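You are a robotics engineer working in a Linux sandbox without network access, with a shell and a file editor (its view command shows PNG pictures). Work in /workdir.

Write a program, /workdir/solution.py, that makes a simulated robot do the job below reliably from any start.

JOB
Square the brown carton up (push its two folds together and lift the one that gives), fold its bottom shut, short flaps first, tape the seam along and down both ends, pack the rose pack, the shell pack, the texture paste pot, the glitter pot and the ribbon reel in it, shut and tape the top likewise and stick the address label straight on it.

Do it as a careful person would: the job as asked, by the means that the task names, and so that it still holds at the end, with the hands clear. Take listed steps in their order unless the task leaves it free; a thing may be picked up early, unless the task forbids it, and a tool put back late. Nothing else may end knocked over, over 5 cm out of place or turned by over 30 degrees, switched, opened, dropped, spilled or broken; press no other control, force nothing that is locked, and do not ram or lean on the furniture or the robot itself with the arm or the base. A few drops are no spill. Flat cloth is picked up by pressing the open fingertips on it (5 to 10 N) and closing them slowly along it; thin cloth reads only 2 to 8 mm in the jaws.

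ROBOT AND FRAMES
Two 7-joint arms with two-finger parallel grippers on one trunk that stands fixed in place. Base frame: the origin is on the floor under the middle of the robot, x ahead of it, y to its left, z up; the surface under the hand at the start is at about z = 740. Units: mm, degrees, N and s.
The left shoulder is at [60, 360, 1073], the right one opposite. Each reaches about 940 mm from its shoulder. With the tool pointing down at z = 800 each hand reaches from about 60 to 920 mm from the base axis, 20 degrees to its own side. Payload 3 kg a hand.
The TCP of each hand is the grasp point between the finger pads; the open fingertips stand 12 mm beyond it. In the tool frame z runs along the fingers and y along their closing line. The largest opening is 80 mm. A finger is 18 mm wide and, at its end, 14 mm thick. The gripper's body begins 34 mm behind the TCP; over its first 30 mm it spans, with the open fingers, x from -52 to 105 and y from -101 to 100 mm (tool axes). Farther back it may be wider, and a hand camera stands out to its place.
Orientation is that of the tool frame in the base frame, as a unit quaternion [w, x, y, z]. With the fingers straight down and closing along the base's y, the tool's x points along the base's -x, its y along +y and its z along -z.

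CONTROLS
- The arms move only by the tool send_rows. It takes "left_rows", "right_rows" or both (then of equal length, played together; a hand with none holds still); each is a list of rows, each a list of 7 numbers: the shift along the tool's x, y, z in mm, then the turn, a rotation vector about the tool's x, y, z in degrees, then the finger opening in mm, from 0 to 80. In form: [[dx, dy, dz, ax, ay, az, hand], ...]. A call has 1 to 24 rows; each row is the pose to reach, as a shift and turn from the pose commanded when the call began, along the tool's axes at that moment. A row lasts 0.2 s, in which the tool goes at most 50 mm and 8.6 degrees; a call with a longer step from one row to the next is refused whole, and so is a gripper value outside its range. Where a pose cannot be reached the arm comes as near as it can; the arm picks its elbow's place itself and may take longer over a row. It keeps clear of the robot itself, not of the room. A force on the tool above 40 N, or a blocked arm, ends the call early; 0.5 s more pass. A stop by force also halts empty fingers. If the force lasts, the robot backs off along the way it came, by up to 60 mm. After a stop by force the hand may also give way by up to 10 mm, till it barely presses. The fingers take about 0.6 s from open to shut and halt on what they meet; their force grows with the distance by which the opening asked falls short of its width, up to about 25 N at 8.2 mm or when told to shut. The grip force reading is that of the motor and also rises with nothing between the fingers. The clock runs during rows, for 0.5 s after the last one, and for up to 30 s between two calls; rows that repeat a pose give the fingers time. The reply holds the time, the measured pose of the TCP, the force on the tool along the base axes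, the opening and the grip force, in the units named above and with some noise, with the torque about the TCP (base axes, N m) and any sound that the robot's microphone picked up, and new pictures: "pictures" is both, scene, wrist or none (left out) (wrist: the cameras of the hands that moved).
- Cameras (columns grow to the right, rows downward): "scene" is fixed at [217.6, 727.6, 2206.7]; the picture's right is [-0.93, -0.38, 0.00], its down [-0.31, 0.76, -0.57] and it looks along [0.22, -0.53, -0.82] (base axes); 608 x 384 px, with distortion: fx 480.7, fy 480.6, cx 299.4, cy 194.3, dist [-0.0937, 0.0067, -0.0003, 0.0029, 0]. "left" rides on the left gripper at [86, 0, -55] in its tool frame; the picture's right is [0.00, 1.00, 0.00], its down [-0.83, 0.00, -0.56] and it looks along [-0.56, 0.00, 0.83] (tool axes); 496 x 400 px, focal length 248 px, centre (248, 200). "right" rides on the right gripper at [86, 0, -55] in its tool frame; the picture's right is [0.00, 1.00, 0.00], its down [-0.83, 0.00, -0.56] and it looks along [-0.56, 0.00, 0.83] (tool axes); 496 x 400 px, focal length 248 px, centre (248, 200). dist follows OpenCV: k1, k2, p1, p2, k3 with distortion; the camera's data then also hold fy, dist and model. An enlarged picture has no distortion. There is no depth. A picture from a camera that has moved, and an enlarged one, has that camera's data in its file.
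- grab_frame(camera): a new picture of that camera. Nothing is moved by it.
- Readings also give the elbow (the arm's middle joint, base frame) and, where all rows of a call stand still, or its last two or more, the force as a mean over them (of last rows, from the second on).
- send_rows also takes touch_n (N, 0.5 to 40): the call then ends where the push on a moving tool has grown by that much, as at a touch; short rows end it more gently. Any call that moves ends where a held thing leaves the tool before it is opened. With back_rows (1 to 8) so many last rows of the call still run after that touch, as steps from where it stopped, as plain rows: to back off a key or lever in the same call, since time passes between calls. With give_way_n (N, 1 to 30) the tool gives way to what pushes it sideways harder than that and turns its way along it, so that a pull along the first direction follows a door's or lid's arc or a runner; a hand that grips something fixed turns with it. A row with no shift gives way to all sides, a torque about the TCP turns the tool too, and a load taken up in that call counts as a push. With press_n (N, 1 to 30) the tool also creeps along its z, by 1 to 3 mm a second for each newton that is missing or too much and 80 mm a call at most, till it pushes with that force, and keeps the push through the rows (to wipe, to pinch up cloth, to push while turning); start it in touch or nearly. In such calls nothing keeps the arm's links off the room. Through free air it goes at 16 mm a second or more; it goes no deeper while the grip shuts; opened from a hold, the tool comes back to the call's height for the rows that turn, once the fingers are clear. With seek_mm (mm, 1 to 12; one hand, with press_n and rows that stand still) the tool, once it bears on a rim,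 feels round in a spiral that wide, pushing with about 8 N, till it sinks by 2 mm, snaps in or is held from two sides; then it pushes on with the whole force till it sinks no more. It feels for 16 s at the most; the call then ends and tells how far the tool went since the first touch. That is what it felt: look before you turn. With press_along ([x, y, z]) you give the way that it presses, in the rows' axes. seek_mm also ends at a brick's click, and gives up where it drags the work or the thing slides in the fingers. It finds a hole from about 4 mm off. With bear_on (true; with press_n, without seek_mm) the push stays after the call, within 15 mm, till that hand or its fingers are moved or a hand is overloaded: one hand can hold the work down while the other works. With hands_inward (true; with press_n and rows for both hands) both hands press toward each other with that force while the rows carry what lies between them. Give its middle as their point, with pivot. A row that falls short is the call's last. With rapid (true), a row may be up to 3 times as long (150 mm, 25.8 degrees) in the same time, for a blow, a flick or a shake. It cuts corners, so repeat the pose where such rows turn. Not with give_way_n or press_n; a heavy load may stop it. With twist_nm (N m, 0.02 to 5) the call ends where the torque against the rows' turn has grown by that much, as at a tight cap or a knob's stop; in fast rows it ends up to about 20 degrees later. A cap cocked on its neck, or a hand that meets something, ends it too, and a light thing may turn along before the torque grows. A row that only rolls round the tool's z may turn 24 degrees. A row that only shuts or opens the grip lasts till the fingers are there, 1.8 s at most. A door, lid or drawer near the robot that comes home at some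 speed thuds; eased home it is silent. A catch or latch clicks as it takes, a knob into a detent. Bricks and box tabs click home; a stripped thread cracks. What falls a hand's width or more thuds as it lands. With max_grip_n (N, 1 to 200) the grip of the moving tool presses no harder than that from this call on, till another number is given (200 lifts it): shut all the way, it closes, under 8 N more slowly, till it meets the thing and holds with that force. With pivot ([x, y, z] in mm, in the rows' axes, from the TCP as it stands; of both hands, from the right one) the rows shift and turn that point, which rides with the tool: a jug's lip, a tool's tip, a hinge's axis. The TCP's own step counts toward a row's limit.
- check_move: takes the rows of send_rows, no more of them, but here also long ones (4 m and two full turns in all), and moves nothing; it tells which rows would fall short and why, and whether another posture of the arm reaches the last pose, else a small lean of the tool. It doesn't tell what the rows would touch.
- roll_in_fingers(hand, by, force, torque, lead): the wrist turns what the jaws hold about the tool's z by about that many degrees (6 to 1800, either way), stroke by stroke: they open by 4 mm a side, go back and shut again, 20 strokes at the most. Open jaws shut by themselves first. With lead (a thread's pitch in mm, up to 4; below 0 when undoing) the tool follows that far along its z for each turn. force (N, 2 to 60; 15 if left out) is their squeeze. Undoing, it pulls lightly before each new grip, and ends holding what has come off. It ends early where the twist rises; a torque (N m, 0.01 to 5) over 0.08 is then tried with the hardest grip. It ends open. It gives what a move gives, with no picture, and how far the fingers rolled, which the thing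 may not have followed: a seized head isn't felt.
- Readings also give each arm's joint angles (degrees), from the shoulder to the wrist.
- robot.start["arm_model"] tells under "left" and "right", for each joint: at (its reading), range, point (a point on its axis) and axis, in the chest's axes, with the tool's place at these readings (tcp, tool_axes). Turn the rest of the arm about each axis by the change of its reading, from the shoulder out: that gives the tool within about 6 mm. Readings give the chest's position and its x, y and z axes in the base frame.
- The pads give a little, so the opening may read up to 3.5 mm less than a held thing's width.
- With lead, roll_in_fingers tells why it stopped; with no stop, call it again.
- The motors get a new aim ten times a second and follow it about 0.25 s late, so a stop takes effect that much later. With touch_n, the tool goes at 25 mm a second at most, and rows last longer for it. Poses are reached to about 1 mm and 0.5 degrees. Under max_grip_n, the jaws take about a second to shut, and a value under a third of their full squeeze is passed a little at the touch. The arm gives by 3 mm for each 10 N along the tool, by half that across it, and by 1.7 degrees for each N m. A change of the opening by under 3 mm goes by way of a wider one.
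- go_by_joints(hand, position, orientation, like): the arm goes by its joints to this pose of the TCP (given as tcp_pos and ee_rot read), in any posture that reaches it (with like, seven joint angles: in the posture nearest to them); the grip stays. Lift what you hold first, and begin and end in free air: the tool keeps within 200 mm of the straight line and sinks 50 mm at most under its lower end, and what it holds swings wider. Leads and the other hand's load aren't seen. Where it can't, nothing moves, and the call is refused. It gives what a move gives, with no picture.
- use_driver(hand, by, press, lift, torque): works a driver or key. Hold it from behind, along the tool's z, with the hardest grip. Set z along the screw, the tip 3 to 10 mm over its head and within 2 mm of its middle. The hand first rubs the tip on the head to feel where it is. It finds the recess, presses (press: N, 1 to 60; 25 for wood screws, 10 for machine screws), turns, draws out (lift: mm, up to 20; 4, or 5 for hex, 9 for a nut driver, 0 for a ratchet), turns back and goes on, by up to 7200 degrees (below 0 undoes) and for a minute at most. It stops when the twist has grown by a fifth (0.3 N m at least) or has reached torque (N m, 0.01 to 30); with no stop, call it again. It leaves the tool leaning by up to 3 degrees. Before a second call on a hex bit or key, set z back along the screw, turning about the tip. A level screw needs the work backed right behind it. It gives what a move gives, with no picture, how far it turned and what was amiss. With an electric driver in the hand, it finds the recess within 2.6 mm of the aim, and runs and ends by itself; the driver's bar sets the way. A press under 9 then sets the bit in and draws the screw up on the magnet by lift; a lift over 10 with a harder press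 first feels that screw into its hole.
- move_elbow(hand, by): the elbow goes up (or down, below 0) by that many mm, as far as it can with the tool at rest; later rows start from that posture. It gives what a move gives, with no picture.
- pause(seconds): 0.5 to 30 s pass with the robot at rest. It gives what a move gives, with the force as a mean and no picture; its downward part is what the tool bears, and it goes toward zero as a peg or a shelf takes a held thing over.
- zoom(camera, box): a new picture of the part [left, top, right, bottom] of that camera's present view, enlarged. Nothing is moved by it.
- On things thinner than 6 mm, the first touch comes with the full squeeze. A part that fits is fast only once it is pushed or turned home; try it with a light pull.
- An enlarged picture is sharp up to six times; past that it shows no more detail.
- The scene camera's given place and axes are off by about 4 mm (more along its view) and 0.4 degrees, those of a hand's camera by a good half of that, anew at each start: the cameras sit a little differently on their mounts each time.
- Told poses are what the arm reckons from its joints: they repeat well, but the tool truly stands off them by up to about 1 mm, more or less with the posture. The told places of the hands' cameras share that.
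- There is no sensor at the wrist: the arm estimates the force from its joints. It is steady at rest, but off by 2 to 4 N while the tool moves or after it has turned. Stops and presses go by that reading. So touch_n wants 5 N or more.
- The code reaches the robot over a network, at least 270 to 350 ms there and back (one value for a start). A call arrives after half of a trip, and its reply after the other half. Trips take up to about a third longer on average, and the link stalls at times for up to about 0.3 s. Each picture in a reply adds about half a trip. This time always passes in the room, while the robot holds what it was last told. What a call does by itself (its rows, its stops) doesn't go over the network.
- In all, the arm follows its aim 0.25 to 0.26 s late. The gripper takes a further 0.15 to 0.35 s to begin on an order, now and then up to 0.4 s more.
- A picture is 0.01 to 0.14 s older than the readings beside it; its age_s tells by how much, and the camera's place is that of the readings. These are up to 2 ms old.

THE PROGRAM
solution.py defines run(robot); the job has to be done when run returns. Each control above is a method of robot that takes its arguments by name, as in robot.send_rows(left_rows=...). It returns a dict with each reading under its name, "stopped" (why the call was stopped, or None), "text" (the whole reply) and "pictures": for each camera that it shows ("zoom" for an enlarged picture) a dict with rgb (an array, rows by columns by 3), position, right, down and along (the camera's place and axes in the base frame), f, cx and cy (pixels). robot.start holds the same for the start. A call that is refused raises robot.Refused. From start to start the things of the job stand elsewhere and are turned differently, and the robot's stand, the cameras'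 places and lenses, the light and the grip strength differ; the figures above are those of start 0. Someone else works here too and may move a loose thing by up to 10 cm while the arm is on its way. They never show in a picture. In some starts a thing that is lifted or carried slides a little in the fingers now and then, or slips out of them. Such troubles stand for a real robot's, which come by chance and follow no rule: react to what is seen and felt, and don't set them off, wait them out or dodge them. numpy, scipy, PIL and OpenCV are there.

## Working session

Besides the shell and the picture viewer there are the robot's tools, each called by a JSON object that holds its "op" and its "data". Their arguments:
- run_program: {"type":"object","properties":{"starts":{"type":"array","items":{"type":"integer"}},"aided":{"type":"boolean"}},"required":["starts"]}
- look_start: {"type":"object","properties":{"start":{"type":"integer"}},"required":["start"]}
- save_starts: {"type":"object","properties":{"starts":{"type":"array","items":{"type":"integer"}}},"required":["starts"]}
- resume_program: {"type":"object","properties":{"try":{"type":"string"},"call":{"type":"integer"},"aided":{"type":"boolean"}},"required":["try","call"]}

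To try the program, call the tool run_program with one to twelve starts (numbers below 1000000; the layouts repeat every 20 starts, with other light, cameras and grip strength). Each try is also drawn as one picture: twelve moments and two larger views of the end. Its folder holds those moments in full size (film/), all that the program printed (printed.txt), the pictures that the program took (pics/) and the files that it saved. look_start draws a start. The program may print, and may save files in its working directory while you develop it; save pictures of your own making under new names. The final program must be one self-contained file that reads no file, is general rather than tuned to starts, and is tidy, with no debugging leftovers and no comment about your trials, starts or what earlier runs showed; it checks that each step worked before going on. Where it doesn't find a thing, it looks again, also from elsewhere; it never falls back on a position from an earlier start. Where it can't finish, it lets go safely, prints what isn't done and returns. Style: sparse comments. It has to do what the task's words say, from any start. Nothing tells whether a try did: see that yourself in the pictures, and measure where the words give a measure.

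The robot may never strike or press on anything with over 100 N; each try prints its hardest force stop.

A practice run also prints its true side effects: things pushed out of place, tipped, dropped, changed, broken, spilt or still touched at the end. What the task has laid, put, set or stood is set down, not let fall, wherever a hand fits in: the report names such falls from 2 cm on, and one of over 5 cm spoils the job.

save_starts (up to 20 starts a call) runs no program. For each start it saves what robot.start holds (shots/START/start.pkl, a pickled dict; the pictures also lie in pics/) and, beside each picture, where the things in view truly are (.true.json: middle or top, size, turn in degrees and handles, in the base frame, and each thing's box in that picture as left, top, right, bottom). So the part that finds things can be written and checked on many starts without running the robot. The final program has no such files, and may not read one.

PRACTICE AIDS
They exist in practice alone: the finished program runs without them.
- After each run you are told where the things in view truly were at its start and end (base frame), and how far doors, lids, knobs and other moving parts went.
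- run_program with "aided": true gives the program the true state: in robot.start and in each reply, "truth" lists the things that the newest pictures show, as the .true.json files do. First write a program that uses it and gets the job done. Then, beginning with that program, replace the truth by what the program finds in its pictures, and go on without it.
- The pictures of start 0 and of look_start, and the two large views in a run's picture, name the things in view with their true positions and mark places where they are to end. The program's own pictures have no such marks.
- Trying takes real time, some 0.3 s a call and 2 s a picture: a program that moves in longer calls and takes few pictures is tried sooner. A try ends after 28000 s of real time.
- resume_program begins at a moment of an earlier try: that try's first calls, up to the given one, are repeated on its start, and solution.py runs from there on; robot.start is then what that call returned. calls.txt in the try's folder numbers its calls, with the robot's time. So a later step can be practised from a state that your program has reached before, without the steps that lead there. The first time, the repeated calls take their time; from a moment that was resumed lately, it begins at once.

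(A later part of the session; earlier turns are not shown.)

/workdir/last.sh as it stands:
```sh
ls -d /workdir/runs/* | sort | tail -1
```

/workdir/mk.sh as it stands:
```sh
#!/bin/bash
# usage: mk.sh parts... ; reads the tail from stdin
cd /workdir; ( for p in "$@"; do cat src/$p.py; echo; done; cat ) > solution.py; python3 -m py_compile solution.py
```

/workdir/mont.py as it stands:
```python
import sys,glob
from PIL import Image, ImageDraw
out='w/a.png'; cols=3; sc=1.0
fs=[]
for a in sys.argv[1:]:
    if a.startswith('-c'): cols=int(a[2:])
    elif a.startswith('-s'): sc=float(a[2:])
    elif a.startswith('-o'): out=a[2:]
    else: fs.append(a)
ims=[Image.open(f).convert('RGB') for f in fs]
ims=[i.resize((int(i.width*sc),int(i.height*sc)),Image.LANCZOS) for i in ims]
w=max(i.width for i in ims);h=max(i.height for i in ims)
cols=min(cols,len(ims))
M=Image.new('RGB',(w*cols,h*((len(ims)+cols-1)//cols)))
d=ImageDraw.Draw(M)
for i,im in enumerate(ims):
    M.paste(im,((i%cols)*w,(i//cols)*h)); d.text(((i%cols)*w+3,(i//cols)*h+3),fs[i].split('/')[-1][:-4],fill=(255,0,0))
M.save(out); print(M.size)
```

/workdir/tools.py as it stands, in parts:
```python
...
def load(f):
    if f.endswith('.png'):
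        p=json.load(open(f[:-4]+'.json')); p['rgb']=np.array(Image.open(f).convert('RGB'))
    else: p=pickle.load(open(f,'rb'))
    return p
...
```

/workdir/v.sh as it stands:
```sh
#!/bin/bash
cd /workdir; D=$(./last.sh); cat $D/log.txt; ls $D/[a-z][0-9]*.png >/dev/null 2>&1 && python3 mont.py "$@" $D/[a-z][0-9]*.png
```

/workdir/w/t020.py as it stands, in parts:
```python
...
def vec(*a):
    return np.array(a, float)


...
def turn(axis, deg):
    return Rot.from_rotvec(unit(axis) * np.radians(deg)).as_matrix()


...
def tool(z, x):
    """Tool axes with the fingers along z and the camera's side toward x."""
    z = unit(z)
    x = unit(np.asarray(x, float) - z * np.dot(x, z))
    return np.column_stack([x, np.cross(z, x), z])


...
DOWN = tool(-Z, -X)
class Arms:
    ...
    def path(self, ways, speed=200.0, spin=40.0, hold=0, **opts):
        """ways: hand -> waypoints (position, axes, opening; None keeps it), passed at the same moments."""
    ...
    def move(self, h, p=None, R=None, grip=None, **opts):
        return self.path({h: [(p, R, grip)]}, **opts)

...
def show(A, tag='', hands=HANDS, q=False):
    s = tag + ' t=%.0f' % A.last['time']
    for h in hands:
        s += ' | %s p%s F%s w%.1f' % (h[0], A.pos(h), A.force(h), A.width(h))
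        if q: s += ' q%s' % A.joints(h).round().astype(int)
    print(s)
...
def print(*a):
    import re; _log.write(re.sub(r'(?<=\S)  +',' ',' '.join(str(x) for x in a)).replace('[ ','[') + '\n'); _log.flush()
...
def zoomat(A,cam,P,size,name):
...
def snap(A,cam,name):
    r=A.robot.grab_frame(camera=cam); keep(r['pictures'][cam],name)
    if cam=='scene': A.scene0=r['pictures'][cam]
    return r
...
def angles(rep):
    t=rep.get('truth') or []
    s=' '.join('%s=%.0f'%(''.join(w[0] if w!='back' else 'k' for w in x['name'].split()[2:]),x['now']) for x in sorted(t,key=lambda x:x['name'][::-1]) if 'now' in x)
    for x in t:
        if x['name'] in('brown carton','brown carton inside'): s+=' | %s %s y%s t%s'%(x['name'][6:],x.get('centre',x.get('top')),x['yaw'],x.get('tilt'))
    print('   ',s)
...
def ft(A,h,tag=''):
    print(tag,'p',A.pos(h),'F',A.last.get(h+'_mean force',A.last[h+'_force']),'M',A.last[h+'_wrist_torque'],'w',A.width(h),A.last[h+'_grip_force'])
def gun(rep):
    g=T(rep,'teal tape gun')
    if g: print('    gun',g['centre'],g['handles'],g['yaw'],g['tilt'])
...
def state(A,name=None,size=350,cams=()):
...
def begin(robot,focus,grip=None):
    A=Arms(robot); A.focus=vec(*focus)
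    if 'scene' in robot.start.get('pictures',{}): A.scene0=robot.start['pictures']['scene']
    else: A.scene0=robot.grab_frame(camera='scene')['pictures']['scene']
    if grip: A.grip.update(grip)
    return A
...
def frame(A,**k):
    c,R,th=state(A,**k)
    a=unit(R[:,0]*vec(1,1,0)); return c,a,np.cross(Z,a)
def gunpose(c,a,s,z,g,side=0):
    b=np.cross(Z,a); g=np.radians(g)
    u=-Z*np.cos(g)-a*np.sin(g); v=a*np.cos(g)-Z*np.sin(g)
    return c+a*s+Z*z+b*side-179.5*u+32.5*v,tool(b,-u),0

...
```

{"op": "resume_program", "data": {"try": "022_start5", "call": 155, "aided": true}}

```text
start 5: the program ran to its end; ended at 283 s after 17 calls; force stops 0; side effects: ck carton back bottom is still touched; ck carton front bottom is still touched; ck gun is still touched; picture: runs/023_start5/film.png
truly, at the start (base frame, mm): rose pack middle [539.0, 110.0, 761.0], turned 93.0 degrees; brown carton inside top [452.0, -285.0, 813.0], turned -84.0 degrees; shell pack middle [532.0, 230.0, 759.0], turned 93.0 degrees; texture paste pot middle [450.0, 86.0, 766.0], turned 93.0 degrees; glitter pot middle [446.0, 166.0, 765.0], turned 93.0 degrees; ribbon reel middle [441.0, 246.0, 759.0], turned 93.0 degrees; address label middle [682.0, 38.0, 815.0], turned -81.0 degrees; brown carton back top flap middle [596.0, -412.0, 751.0], turned to 0.0 degrees (shut 90.0, open 0.0); brown carton back wall middle [510.0, -420.0, 751.0], turned to 178.0 degrees (shut 90.0, open 0.0); label feeder middle [720.0, 44.0, 777.0], turned -81.0 degrees; brown carton back bottom flap middle [424.0, -428.0, 751.0], turned to 0.0 degrees (shut 90.0, open 0.0); brown carton front top flap middle [583.0, -272.0, 742.0], turned to 0.0 degrees (shut 90.0, open 0.0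); brown carton left top flap middle [576.0, -243.0, 748.0], turned to 0.0 degrees (shut 90.0, open 0.0); brown carton left wall middle [494.0, -251.0, 748.0], turned to 2.0 degrees (shut 90.0, open 0.0); teal tape gun middle [597.0, -630.0, 769.0], turned -9.0 degrees; brown carton front bottom flap middle [411.0, -289.0, 742.0], turned to 0.0 degrees (shut 90.0, open 0.0)
truly, at the end (base frame, mm): brown carton middle [522.0, -355.0, 861.0], turned 8.0 degrees; rose pack middle [539.0, 110.0, 761.0], turned 93.0 degrees; brown carton inside top [512.0, -284.0, 906.0], turned 8.0 degrees; shell pack middle [532.0, 230.0, 759.0], turned 93.0 degrees; texture paste pot middle [450.0, 86.0, 766.0], turned 93.0 degrees; glitter pot middle [446.0, 166.0, 765.0], turned 93.0 degrees; ribbon reel middle [441.0, 246.0, 759.0], turned 93.0 degrees; address label middle [682.0, 38.0, 815.0], turned -81.0 degrees; brown carton left bottom flap middle [447.0, -293.0, 908.0], turned to 90.0 degrees (shut 90.0, open 0.0); teal tape gun middle [582.0, -276.0, 1065.0], turned -176.0 degrees; brown carton left wall middle [411.0, -298.0, 861.0], turned to 89.8 degrees (shut 90.0, open 0.0); brown carton front bottom flap middle [517.0, -320.0, 912.0], turned to 90.3 degrees (shut 90.0, open 0.0); brown carton back bottom flap middle [507.0, -248.0, 912.0], turned to 90.3 degrees (shut 90.0, open 0.0); brown carton back wall middle [502.0, -213.0, 861.0], turned to 90.2 degrees (shut 90.0, open 0.0); brown carton right bottom flap middle [578.0, -275.0, 908.0], turned to 90.0 degrees (shut 90.0, open 0.0); brown carton left top flap middle [411.0, -298.0, 779.0], turned to 0.0 degrees (shut 90.0, open 0.0)
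truly, parts that move: brown carton back top flap turns from 90 (shut) to 0 (open) degrees: 0 at the start, 0 to 1.4 on the way, 1.1 at the end; brown carton back wall turns from 90 (shut) to 0 (open) degrees: 178 at the start, 90.1 to 178 on the way, 90.2 at the end; brown carton back bottom flap turns from 90 (shut) to 0 (open) degrees: 0 at the start, 0 to 90.3 on the way, 90.3 at the end; brown carton front top flap turns from 90 (shut) to 0 (open) degrees: 0 at the start, 0 to 1.4 on the way, 1.4 at the end; brown carton left top flap turns from 90 (shut) to 0 (open) degrees: 0 at the start, 0 to 0 on the way, 0 at the end; brown carton left wall turns from 90 (shut) to 0 (open) degrees: 2 at the start, 2 to 89.9 on the way, 89.8 at the end; brown carton front bottom flap turns from 90 (shut) to 0 (open) degrees: 0 at the start, 0 to 90.3 on the way, 90.3 at the end; brown carton left bottom flap turns from 90 (shut) to 0 (open) degrees: 85.9 at the start, 85.9 to 90 on the way, 90 at the end
```

```bash
cd /workdir && ./v.sh -c3 -s0.7; tail -1 $(./last.sh)/calls.txt
```

```text
    carton [514.5 -283.5 861.2] az 7.7 bottom dir [0. 0. 100.] th 90 kb=90 lb=90 rb=90 fb=90
free p [710.6 -257.3 1028.3] F [-0.18, 4.39, 0.74] M [-1.05, -0.11, -0.2] w 21.9 29.1
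touch p [705.9 -257.9 1028.7] F [2.51, 5.55, 1.85] M [-1.07, -0.49, -0.16] w 21.9 28.8
press p [702.2 -259.1 1028.2] F [5.7, 6.32, 2.48] M [-0.99, -0.85, -0.09] w 21.9 28.4
    gun [710.0, -259.0, 986.0] [[715.0, -258.0, 1081.0]] -174.0 90
    kw=90 lw=90 kbf=90 lbf=90 rbf=90 fbf=90 ltf=0 | carton [523.0, -355.0, 862.0] y8.0 t90 | carton inside [514.0, -284.0, 907.0] y8.0 tNone
   note: heard: rip
up p [701.9 -259.2 1056. ] F [3.82, 4.72, 0.59] M [-1.08, -0.84, -0.26] w 21.9 29.3
   note: heard: rip
up p [701.4 -259.5 1078.5] F [3.01, 4.77, -0.47] M [-0.96, -0.89, -0.36] w 21.9 28.7
    gun [709.0, -259.0, 1036.0] [[714.0, -259.0, 1131.0]] -173.0 90
    kw=90 lw=90 kbf=90 lbf=90 rbf=90 fbf=90 ltf=0 | carton [523.0, -355.0, 862.0] y8.0 t90 | carton inside [513.0, -284.0, 907.0] y8.0 tNone
   note: heard: rip
corner p [695. -259.5 1088.3] F [3.4, 4.87, 3.92] M [-1.07, -0.68, -0.21] w 21.9 29.1
top p [674.1 -261.6 1094.4] F [9.48, 6.55, 16.11] M [-1.04, -1.25, -0.23] w 23.7 29.4
    gun [686.0, -261.0, 1054.0] [[681.0, -262.0, 1149.0]] -174.0 90
    kw=90 lw=90 kbf=90 lbf=90 rbf=90 fbf=90 ltf=0 | carton [523.0, -355.0, 861.0] y8.0 t90 | carton inside [513.0, -284.0, 906.0] y8.0 tNone
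top p [604.1 -272.8 1101.7] F [10.02, 4.54, 7.19] M [-0.96, -1.87, -0.11] w 28.2 28.7
    gun [630.0, -270.0, 1071.0] [[589.0, -276.0, 1157.0]] 10.0 91
    kw=90 lw=90 kbf=90 lbf=90 rbf=90 fbf=90 ltf=0 | carton [521.0, -355.0, 861.0] y8.0 t90 | carton inside [512.0, -284.0, 906.0] y8.0 tNone
   note: heard: rip, snap, rip
top p [566.1 -277.4 1102.6] F [0.15, 6.15, 4.66] M [-0.95, 0.06, -0.23] w 22.2 28.7
    gun [582.0, -276.0, 1065.0] [[568.0, -278.0, 1159.0]] -176.0 90
    kw=90 lw=90 kbf=90 lbf=90 rbf=90 fbf=90 ltf=0 | carton [522.0, -355.0, 861.0] y8.0 t90 | carton inside [512.0, -284.0, 906.0] y8.0 tNone
 p [441. -295.8 928.2] F [-3.47, -1.37, 8.3] M [-0.04, -0.19, 0.51] w 29.7 0.0
(1275, 560)
172 282.8 s zoom
```

View /workdir/w/a.png

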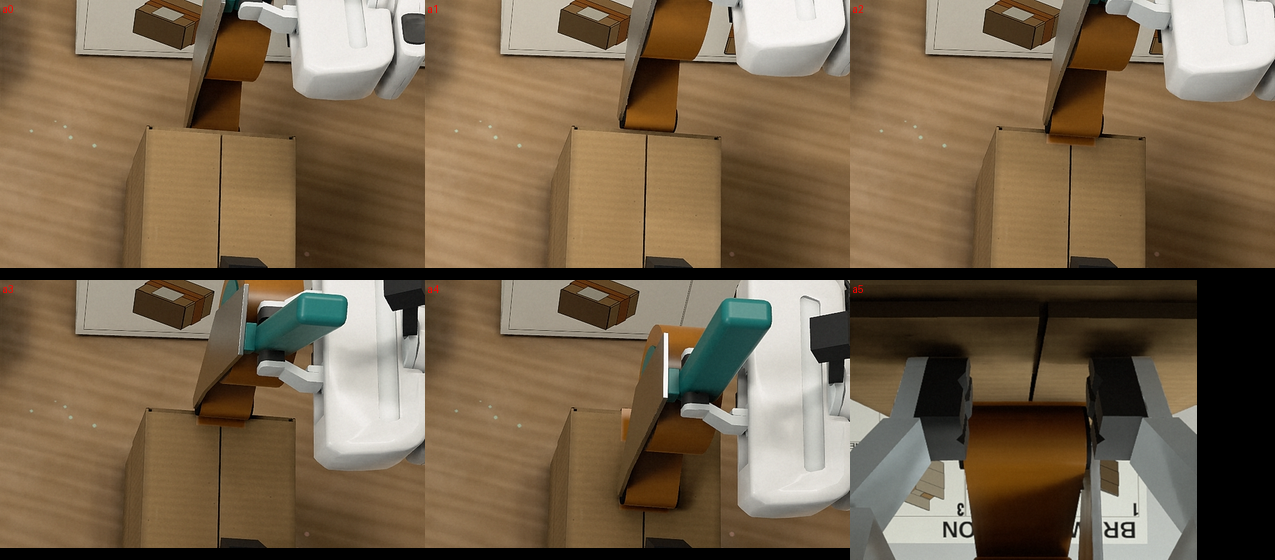

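```bash
cd /workdir && ./mk.sh core kin dbg <<'E'
def run(robot):
    A=begin(robot,(507,-298,880),{'left':30,'right':0})
    c,a,b=frame(A); h='right'
    print([x['name'] for x in A.rep['truth']])
    for k in range(9):
        A.move(h,A.aim[h][0]+Z*(5 if k<4 else 15),speed=25,hold=2); ft(A,h,k)
        if k in(3,5,8): zoomat(A,'left',c+a*40+Z*85,200,'a%d'%k)
    A.move(h,A.aim[h][0]-b*60,speed=40,hold=2); ft(A,h,k);zoomat(A,'scene',c+a*60+Z*50,260,'b0');zoomat(A,'left',c+a*40+Z*85,200,'b1')
    A.move('left',A.aim['left'][0]+Z*60,speed=40,hold=2); angles(zoomat(A,'scene',c+a*60+Z*50,260,'b2'))
E
```

```text
(no output)
```

{"op": "resume_program", "data": {"try": "023_start5", "call": 172, "aided": true}}

```text
start 5: the program ran to its end; ended at 308 s after 19 calls; force stops 0; side effects: ck gun is still touched; picture: runs/024_start5/film.png
truly, at the start (base frame, mm): rose pack middle [539.0, 110.0, 761.0], turned 93.0 degrees; brown carton inside top [452.0, -285.0, 813.0], turned -84.0 degrees; shell pack middle [532.0, 230.0, 759.0], turned 93.0 degrees; texture paste pot middle [450.0, 86.0, 766.0], turned 93.0 degrees; glitter pot middle [446.0, 166.0, 765.0], turned 93.0 degrees; ribbon reel middle [441.0, 246.0, 759.0], turned 93.0 degrees; address label middle [682.0, 38.0, 815.0], turned -81.0 degrees; brown carton back top flap middle [596.0, -412.0, 751.0], turned to 0.0 degrees (shut 90.0, open 0.0); brown carton back wall middle [510.0, -420.0, 751.0], turned to 178.0 degrees (shut 90.0, open 0.0); label feeder middle [720.0, 44.0, 777.0], turned -81.0 degrees; brown carton back bottom flap middle [424.0, -428.0, 751.0], turned to 0.0 degrees (shut 90.0, open 0.0); brown carton front top flap middle [583.0, -272.0,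 742.0], turned to 0.0 degrees (shut 90.0, open 0.0); brown carton left top flap middle [576.0, -243.0, 748.0], turned to 0.0 degrees (shut 90.0, open 0.0); brown carton left wall middle [494.0, -251.0, 748.0], turned to 2.0 degrees (shut 90.0, open 0.0); teal tape gun middle [597.0, -630.0, 769.0], turned -9.0 degrees; brown carton front bottom flap middle [411.0, -289.0, 742.0], turned to 0.0 degrees (shut 90.0, open 0.0)
truly, at the end (base frame, mm): brown carton middle [522.0, -354.0, 861.0], turned 8.0 degrees; rose pack middle [539.0, 110.0, 761.0], turned 93.0 degrees; brown carton inside top [513.0, -283.0, 906.0], turned 8.0 degrees; shell pack middle [532.0, 230.0, 759.0], turned 93.0 degrees; texture paste pot middle [450.0, 86.0, 766.0], turned 93.0 degrees; glitter pot middle [446.0, 166.0, 765.0], turned 93.0 degrees; ribbon reel middle [441.0, 246.0, 759.0], turned 93.0 degrees; address label middle [682.0, 38.0, 815.0], turned -81.0 degrees; teal tape gun middle [592.0, -336.0, 1159.0], turned 104.0 degrees; brown carton left bottom flap middle [447.0, -292.0, 908.0], turned to 89.9 degrees (shut 90.0, open 0.0); brown carton front bottom flap middle [518.0, -319.0, 912.0], turned to 90.3 degrees (shut 90.0, open 0.0); brown carton back bottom flap middle [508.0, -247.0, 912.0], turned to 90.3 degrees (shut 90.0, open 0.0); brown carton left wall middle [412.0, -297.0, 861.0], turned to 89.8 degrees (shut 90.0, open 0.0); brown carton right bottom flap middle [578.0, -274.0, 908.0], turned to 89.9 degrees (shut 90.0, open 0.0); brown carton back wall middle [503.0, -212.0, 861.0], turned to 90.2 degrees (shut 90.0, open 0.0); brown carton left top flap middle [412.0, -297.0, 779.0], turned to 0.0 degrees (shut 90.0, open 0.0)
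truly, parts that move: brown carton back top flap turns from 90 (shut) to 0 (open) degrees: 0 at the start, 0 to 0 on the way, 0 at the end; brown carton back wall turns from 90 (shut) to 0 (open) degrees: 178 at the start, 90.2 to 178 on the way, 90.2 at the end; brown carton back bottom flap turns from 90 (shut) to 0 (open) degrees: 0 at the start, 0 to 90.3 on the way, 90.3 at the end; brown carton front top flap turns from 90 (shut) to 0 (open) degrees: 0 at the start, 0 to 0 on the way, 0 at the end; brown carton left top flap turns from 90 (shut) to 0 (open) degrees: 0 at the start, 0 to 0 on the way, 0 at the end; brown carton left wall turns from 90 (shut) to 0 (open) degrees: 2 at the start, 2 to 89.8 on the way, 89.8 at the end; brown carton front bottom flap turns from 90 (shut) to 0 (open) degrees: 0 at the start, 0 to 90.3 on the way, 90.3 at the end; brown carton left bottom flap turns from 90 (shut) to 0 (open) degrees: 89.7 at the start, 89.7 to 90 on the way, 89.9 at the end
```

```bash
cd /workdir && ./v.sh -c3 -s0.7; tail -1 $(./last.sh)/calls.txt
```

```text
    carton [512. -284. 861.2] az 7.9 bottom dir [0. 0. 100.] th 90 kb=90 lb=90 rb=90 fb=90
['brown carton', 'rose pack', 'brown carton inside', 'shell pack', 'texture paste pot', 'glitter pot', 'ribbon reel', 'address label', 'brown carton left bottom flap', 'teal tape gun', 'brown carton left wall', 'brown carton front bottom flap', 'brown carton back bottom flap', 'brown carton back wall', 'brown carton right bottom flap', 'brown carton left top flap']
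0 p [566.6 -277.2 1106.2] F [-1.74, 5.79, -0.81] M [-0.98, -0.17, -0.54] w 21.9 29.1
1 p [566.3 -277. 1112. ] F [-1.06, 4.76, -1.45] M [-0.91, -0.14, -0.51] w 21.9 28.8
2 p [566.4 -277.9 1117.1] F [-0.89, 4.45, -0.23] M [-0.98, -0.09, -0.43] w 21.9 29.0
3 p [566.3 -278. 1121.7] F [-0.68, 3.74, -0.35] M [-1.03, -0.08, -0.39] w 21.9 28.6
4 p [566.2 -277.5 1137.1] F [0.93, 5.23, -1.14] M [-1.02, -0.03, -0.19] w 21.9 29.5
5 p [566.3 -277.5 1151.9] F [0.97, 5.22, -0.86] M [-1.13, -0.01, -0.12] w 21.9 29.0
6 p [565.8 -277.3 1167. ] F [-0.75, 4.32, 0.16] M [-1.19, -0.05, -0.38] w 21.9 28.8
7 p [565.5 -277. 1181.9] F [-0.26, 4.34, -0.57] M [-1.1, -0.09, -0.27] w 21.9 29.1
   note: heard: snap
8 p [566.4 -277.5 1196.6] F [-2.59, 4.85, -0.47] M [-1.17, -0.03, -0.43] w 21.9 29.0
8 p [574.4 -337. 1196.4] F [-2.47, 4.96, 1.49] M [-1.3, 0.02, -0.38] w 21.9 28.8
    kw=90 lw=90 kbf=90 lbf=90 rbf=90 fbf=90 ltf=0 | carton [522.0, -354.0, 861.0] y8.0 t90 | carton inside [513.0, -283.0, 906.0] y8.0 tNone
(1275, 560)
191 307.9 s zoom
```

View /workdir/w/a.png

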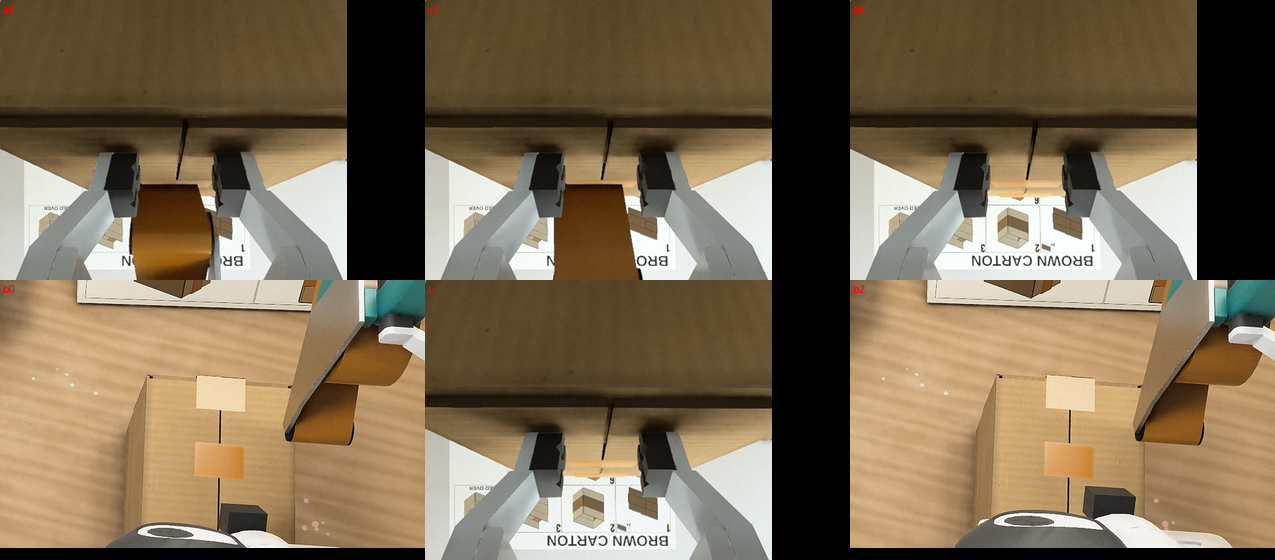

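```bash
cd /workdir && ./mk.sh core kin dbg <<'E'
def run(robot):
    A=begin(robot,(507,-298,880),{'left':30,'right':0})
    c,a,b=frame(A); h='right'
    def L(s,side,z,psi,tilt,w):
        ps,t=np.radians([psi,tilt]); back=-a*np.cos(ps)+b*np.sin(ps)
        R=tool(-Z*np.cos(t)-back*np.sin(t),back)
        return c+a*s+b*side+Z*(52.45+z)-R@vec(9,0,12),R,w
    A.path({'left':[L(-72,0,12,0,25,30),L(-72,0,12,40,40,40)]},speed=60,spin=30)
    A.path({'left':[L(-72,0,-7,40,40,40)]},speed=40,hold=2); ft(A,'left'); show(A,q=1)
    c,a,b=frame(A)
    G=lambda *k:gunpose(c,a,*k)
    def go(tag,*ws,pic=None):
        why=A.path({h:[G(*w) for w in ws]},speed=50,spin=20,hold=2); ft(A,h,tag)
        if pic: r=zoomat(A,'scene',c+Z*50,400,pic); gun(r); state(A); show(A,q=1)
    go('press',(111,2,12))
    go('up',(111,50,12))
    go('corner',*[(102+r*np.cos(t),50.5+r*np.sin(t),g) for t,r,g in ((.4,10,5),(.8,11,-10),(1.2,11.5,-25),(1.57,11.5,-35))])
    go('top',(80,61.4,-35)); go('top',(55,61.4,-35),pic='a0')
    A.path({'left':[L(-72,0,15,40,40,40),L(-50,55,15,65,40,60),L(0,55,15,90,40,60)]},speed=100)
    A.path({'left':[L(0,55,-7,90,40,60)]},speed=40,hold=2); ft(A,'left'); state(A)
    go('top',(0,61.4,-40)); go('top',(-50,61.4,-45)); go('top',(-100,61.4,-50),pic='a1')
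    go('corner',*[(-102-r*np.sin(t),50.5+r*np.cos(t),g) for t,r,g in ((.4,11,-55),(.8,10,-60),(1.2,10.5,-65),(1.57,11,-70))])
    go('down',(-113,35,-70)); go('down',(-113,20,-70)); go('down',(-113,2,-70),pic='a2')
    for g in (-60,-50,-45,-40,-35): go('cut%d'%g,(-114,2,g))
E
```

```text
(no output)
```

{"op": "resume_program", "data": {"try": "022_start5", "call": 155, "aided": true}}

```text
start 5: the program ran to its end; ended at 312 s after 31 calls; force stops 0; side effects: ck carton back bottom is still touched; ck gun is still touched; picture: runs/025_start5/film.png
truly, at the start (base frame, mm): rose pack middle [539.0, 110.0, 761.0], turned 93.0 degrees; brown carton inside top [452.0, -285.0, 813.0], turned -84.0 degrees; shell pack middle [532.0, 230.0, 759.0], turned 93.0 degrees; texture paste pot middle [450.0, 86.0, 766.0], turned 93.0 degrees; glitter pot middle [446.0, 166.0, 765.0], turned 93.0 degrees; ribbon reel middle [441.0, 246.0, 759.0], turned 93.0 degrees; address label middle [682.0, 38.0, 815.0], turned -81.0 degrees; brown carton back top flap middle [596.0, -412.0, 751.0], turned to 0.0 degrees (shut 90.0, open 0.0); brown carton back wall middle [510.0, -420.0, 751.0], turned to 178.0 degrees (shut 90.0, open 0.0); label feeder middle [720.0, 44.0, 777.0], turned -81.0 degrees; brown carton back bottom flap middle [424.0, -428.0, 751.0], turned to 0.0 degrees (shut 90.0, open 0.0); brown carton front top flap middle [583.0, -272.0, 742.0], turned to 0.0 degrees (shut 90.0, open 0.0); brown carton left top flap middle [576.0, -243.0, 748.0], turned to 0.0 degrees (shut 90.0, open 0.0); brown carton left wall middle [494.0, -251.0, 748.0], turned to 2.0 degrees (shut 90.0, open 0.0); teal tape gun middle [597.0, -630.0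, 769.0], turned -9.0 degrees; brown carton front bottom flap middle [411.0, -289.0, 742.0], turned to 0.0 degrees (shut 90.0, open 0.0)
truly, at the end (base frame, mm): brown carton middle [530.0, -368.0, 861.0], turned 1.0 degrees; rose pack middle [539.0, 110.0, 761.0], turned 93.0 degrees; brown carton inside top [529.0, -296.0, 906.0], turned 1.0 degrees; shell pack middle [532.0, 230.0, 759.0], turned 93.0 degrees; texture paste pot middle [450.0, 86.0, 766.0], turned 93.0 degrees; address label middle [682.0, 38.0, 815.0], turned -81.0 degrees; brown carton back bottom flap middle [529.0, -260.0, 912.0], turned to 90.1 degrees (shut 90.0, open 0.0); teal tape gun middle [360.0, -305.0, 1003.0], turned 12.0 degrees; brown carton back wall middle [528.0, -224.0, 861.0], turned to 90.3 degrees (shut 90.0, open 0.0); brown carton left bottom flap middle [463.0, -297.0, 908.0], turned to 89.8 degrees (shut 90.0, open 0.0); brown carton front bottom flap middle [530.0, -332.0, 912.0], turned to 90.1 degrees (shut 90.0, open 0.0); brown carton right bottom flap middle [595.0, -294.0, 908.0], turned to 89.8 degrees (shut 90.0, open 0.0); brown carton left wall middle [427.0, -298.0, 861.0], turned to 89.7 degrees (shut 90.0, open 0.0); brown carton back top flap middle [528.0, -221.0, 775.0], turned to -5.5 degrees (shut 90.0, open 0.0); brown carton right wall middle [631.0, -294.0, 861.0], turned to 89.7 degrees (shut 90.0, open 0.0); brown carton left top flap middle [427.0, -298.0, 779.0], turned to 0.0 degrees (shut 90.0, open 0.0)
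truly, parts that move: brown carton back top flap turns from 90 (shut) to 0 (open) degrees: 0 at the start, -6.7 to 2.1 on the way, -5.5 at the end; brown carton back wall turns from 90 (shut) to 0 (open) degrees: 178 at the start, 90.2 to 178 on the way, 90.3 at the end; brown carton back bottom flap turns from 90 (shut) to 0 (open) degrees: 0 at the start, 0 to 90.4 on the way, 90.1 at the end; brown carton front top flap turns from 90 (shut) to 0 (open) degrees: 0 at the start, 0 to 0 on the way, 0 at the end; brown carton left top flap turns from 90 (shut) to 0 (open) degrees: 0 at the start, 0 to 0 on the way, 0 at the end; brown carton left wall turns from 90 (shut) to 0 (open) degrees: 2 at the start, 2 to 89.8 on the way, 89.7 at the end; brown carton front bottom flap turns from 90 (shut) to 0 (open) degrees: 0 at the start, 0 to 90.3 on the way, 90.1 at the end; brown carton left bottom flap turns from 90 (shut) to 0 (open) degrees: 89.7 at the start, 89.4 to 90 on the way, 89.8 at the end
```

```bash
cd /workdir && ./v.sh -c3 -s0.7; tail -1 $(./last.sh)/calls.txt
```

```text
    carton [514.5 -283.5 861.2] az 7.7 bottom dir [0. 0. 100.] th 90 kb=90 lb=90 rb=90 fb=90
   note: left hand out of reach, approached as far as the arm can: row 2 (row 2: the arm would meet the other arm; short by 6.0 mm and 0.0 degrees)
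 p [442.5 -296.1 928. ] F [4.5, 1.0, 27.27] M [0.09, -0.11, 0.59] w 38.7 0.0
 t=263 | l p[442.5 -296.1 928. ] F[4.5 0.6 27.4] w38.7 q[53 44 15 78 -42 58 95] | r p[726. -255. 1028.6] F[-0.7 5. 1.3] w21.9 q[-12 43 3 84 78 102 68]
    carton [514. -283.5 861.7] az 7.6 bottom dir [-0. 0. 100.] th 90 kb=90 lb=90 rb=90 fb=90
press p [693.4 -260. 1033.4] F [2.41, 7.5, -0.68] M [-0.84, -0.67, -0.28] w 21.9 29.0
up p [692.8 -259.8 1080.9] F [1.63, 3.76, 0.91] M [-1.19, -0.62, -0.35] w 21.9 29.5
   note: heard: rip, rip
corner p [539.8 -281.7 1090. ] F [3.42, 2.32, 2.96] M [-0.69, -0.57, -0.17] w 21.9 28.7
   note: heard: rip
top p [517.5 -283.5 1091.2] F [2.05, 3.54, 6.52] M [-0.6, -0.56, -0.05] w 21.9 28.8
   note: heard: rip
top p [494.6 -287.6 1090.9] F [6.88, 2.72, 8.02] M [-0.91, -0.57, 0.11] w 21.9 29.3
    gun [531.0, -283.0, 1070.0] [[463.0, -293.0, 1135.0]] 9.0 90
    carton [514.2 -283.3 861.3] az 7.7 bottom dir [-0. -0. 100.] th 90 kb=90 lb=90 rb=90 fb=90
 t=277 | l p[442. -295.9 927.8] F[2.4 0.7 28. ] w39.0 q[54 44 15 79 -44 57 96] | r p[494.6 -287.6 1090.9] F[6.2 2.7 8.1] w21.9 q[-20 5 1 132 69 109 4]
   note: heard: rip
 p [505.8 -227.4 927.8] F [-6.14, 4.33, 10.05] M [-0.14, 0.55, 0.34] w 60.9 1.7
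    carton [527.5 -296. 861.1] az 1.2 bottom dir [0. 0. 100.] th 90 kb=90 lb=90 rb=90 fb=90 kt=-6
   note: heard: rip
top p [424.4 -296.6 1082.9] F [2.12, 2.99, 8.87] M [-0.74, -0.68, -0.08] w 21.9 29.0
   note: heard: rip
top p [361.2 -305.7 1074.3] F [1.94, 1.51, 9.1] M [-0.98, -0.64, -0.18] w 21.9 28.7
   note: heard: rip
top p [299.3 -313.7 1062.6] F [1.16, 3.73, -0.76] M [-0.94, 0.2, -0.16] w 21.9 28.5
    gun [339.0, -308.0, 1051.0] [[258.0, -320.0, 1098.0]] 8.0 90
    carton [528.6 -296. 861.2] az 1.3 bottom dir [0. -0. 100.] th 90 kb=90 lb=90 rb=90 fb=90 kt=-6
 t=292 | l p[507.4 -227.5 928.1] F[-2.3 4.6 10.1] w60.6 q[0 55 55 103 -50 14 -7] | r p[299.3 -313.7 1062.6] F[2. 3.2 -0.5] w21.9 q[-27 -17 -9 161 52 113 -20]
   note: the right upper arm leant on something, up to 10 N
corner p [247.2 -321.8 1003.4] F [5.45, -0.57, 2.04] M [-0.87, 0.57, -0.22] w 23.1 29.7
   note: the right upper arm leant on something, up to 5 N
down p [245.5 -320.9 987.7] F [-0.46, 1.45, 0.67] M [-0.97, 0.23, -0.32] w 23.1 29.5
down p [245.7 -320.7 973.3] F [-1.64, 1.94, 0.61] M [-0.96, 0.26, -0.35] w 23.1 29.0
down p [246.1 -320.4 954.8] F [0.07, 0.68, -0.43] M [-0.93, 0.27, -0.25] w 23.1 29.7
    gun [288.0, -314.0, 954.0] [[198.0, -330.0, 977.0]] 10.0 91
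    carton [529. -296. 861.1] az 1.1 bottom dir [0. -0. 100.] th 90 kb=90 lb=90 rb=90 fb=90 kt=-6
 t=302 | l p[507.8 -227.3 928.2] F[-1.5 4.4 9.5] w60.6 q[0 55 55 103 -50 14 -7] | r p[246.1 -320.4 954.8] F[0. 0.6 -0.3] w23.1 q[-27 0 -14 165 43 101 -60]
cut-60 p [263.4 -318.8 980.6] F [-1.25, 2.63, -3.22] M [-0.61, 0.32, -0.55] w 23.1 29.5
cut-50 p [285.8 -315.8 1003.8] F [0.17, 1.26, -0.23] M [-1.06, 0.22, -0.45] w 23.1 29.0
cut-45 p [298. -314. 1012.8] F [-1.34, 2.77, -0.01] M [-1.05, 0.13, -0.45] w 23.1 28.1
cut-40 p [311. -312.4 1021.7] F [-1.51, 2.74, 0.73] M [-1.13, 0.2, -0.56] w 23.1 29.0
cut-35 p [325.7 -310.2 1028.4] F [-1.68, 3.6, 0.06] M [-1.16, 0.14, -0.55] w 23.1 28.8
(1275, 268)
186 311.6 s send_rows
```

View /workdir/w/a.png

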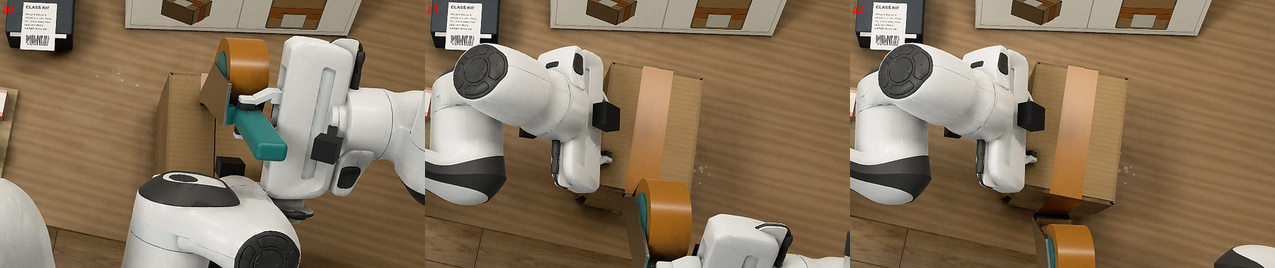

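```bash
cd /workdir && cat > lay.py <<'E'
import json,glob,numpy as np
def layout(s):
    d={}
    for f in glob.glob('shots/%d/pics/*.true.json'%s):
        t=json.load(open(f))
        for x in (t if isinstance(t,list) else t.get('things',t)): d[x['name']]=x
    return d
E
python3 - <<'E'
from lay import *
import pickle
names=set()
for s in range(20):
    d=layout(s); names|=set(d)
    f=lambda n:('%4d,%4d,%4d'%(*d[n].get('centre',d[n].get('top'))[:2],d[n]['yaw']) if n in d else ' '*14)
    S=pickle.load(open('shots/%d/start.pkl'%s,'rb'))
    print('%2d'%s,' | '.join(f(n) for n in ('brown carton inside','teal tape gun','carton leaflet','order board','label feeder')),np.round(S['left_tcp_pos']).astype(int),np.round(S['right_tcp_pos']).astype(int),S['chest position'][2])
print([n for n in names if 'carton' not in n])
E
```

```text
 0  585,-265,-112 |                |                |  611,  59,-101 |  794,  54, -91 [ 521  176 1004] [ 478 -367 1063] 1073.0
 1  616,-130,-114 |                |                |                |                [502 269 979] [ 596 -206  980] 1073.1
 2  622,-188, -88 |                |                |  555, 120,-105 |  771, 128, -71 [ 558  218 1041] [ 495 -285 1070] 1073.1
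 3  578,-294, -95 |                |                |  606,  29, 109 |  815,   2,-103 [ 544   91 1004] [ 481 -354 1030] 1072.9
 4  556,-101,-103 |                |                |                |                [ 562  275 1086] [ 586 -177 1057] 1073.0
 5  452,-285, -84 |  597,-630,  -9 |                |                |  720,  44, -81 [ 677  112 1027] [ 561 -416  991] 1073.3
 6  600,-263, -60 |                |                |  646,  30,  85 |                [ 480   65 1021] [ 452 -297 1006] 1073.0
 7  474,-142, -89 |                |                |  488, 181, -85 |  676,  99, -66 [489 181 980] [ 548 -167 1011] 1073.1
 8  494,-266, -66 |                |                |  472,  97,  74 |  696,  46,-111 [481  68 998] [ 443 -334  991] 1073.0
 9  516,-176, -59 |                |                |  571, 316, -93 |                [ 489  337 1020] [ 509 -144 1084] 1073.0
10  509,-213,-104 |                |                |                |                [ 547  170 1068] [ 522 -363 1026] 1073.1
11  574,-156,-103 |                |                |                |                [ 506  226 1078] [ 647 -216 1009] 1073.0
12  636,-117, -98 |                |                |  586, 155,-104 |                [ 498  248 1032] [ 592 -221 1073] 1073.1
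13  595,-140, -98 |                |                |  571, 199,  97 |                [493 198 981] [ 618 -282  984] 1073.0
14  617, -85, 170 |                |  851, -35, -84 |  467, 341,  84 |                [ 425  308 1054] [ 648 -191 1068] 1073.0
15  563,-240, 174 |                |  799,-281, -91 |                |  679,  52,-110 [ 685  108 1081] [ 535 -322 1067] 1072.9
16  544,-277, -17 |                |                |  528, 212,  66 |  751,  96, -82 [ 555  173 1012] [ 504 -282 1061] 1072.9
17  557,-238, -76 |                |                |  514, 107, -90 |  728,  45,-108 [529 157 978] [ 590 -301 1026] 1073.0
18  691,-265,-120 |                |                |  601,  66,  88 |  790,  15, -62 [530 182 980] [ 538 -410 1028] 1072.9
19  462,-118,-112 |                |                |  437, 272, 105 |                [ 532  314 1058] [ 533 -119 1016] 1073.0
['ribbon reel', 'teal tape gun', 'address label', 'rose pack', 'order board', 'texture paste pot', 'glitter pot', 'label feeder', 'shell pack']
```

```bash
cd /workdir && ./mk.sh core kin dbg <<'E'
def run(robot):
    A=Arms(robot); seen={}
    def shot(cam,name):
        r=snap(A,cam,name); seen.update({x['name']:x for x in r['truth']})
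    seen.update({x['name']:x for x in robot.start['truth']})
    A.path({'left':[(vec(420,130,1230),DOWN)],'right':[(vec(420,-400,1230),DOWN)]},hold=1)
    shot('left','a0'); shot('right','a1')
    def over(p,hgt):
        R=turn(Y,24)@DOWN
        return vec(p[0],p[1],740+hgt)-R@vec(86,0,-55),R
    mid=lambda *n:np.mean([seen[k]['centre'] for k in n if k in seen],axis=0)
    x=seen['brown carton inside']; 
    A.path({'left':[over(mid('order board','rose pack','shell pack','glitter pot'),330)]},hold=1); shot('left','b0')
    A.path({'left':[over(mid('address label'),300)],'right':[over(mid('teal tape gun'),350)]},hold=1); shot('left','b1'); shot('right','b2')
    A.path({'left':[(vec(420,250,1150),DOWN)],'right':[over(mid('brown carton back wall','brown carton left wall'),360)]},hold=1); shot('right','b3')
    show(A,q=1)
    pickle.dump(seen,open('seen.pkl','wb'))
E
```

```text
(no output)
```

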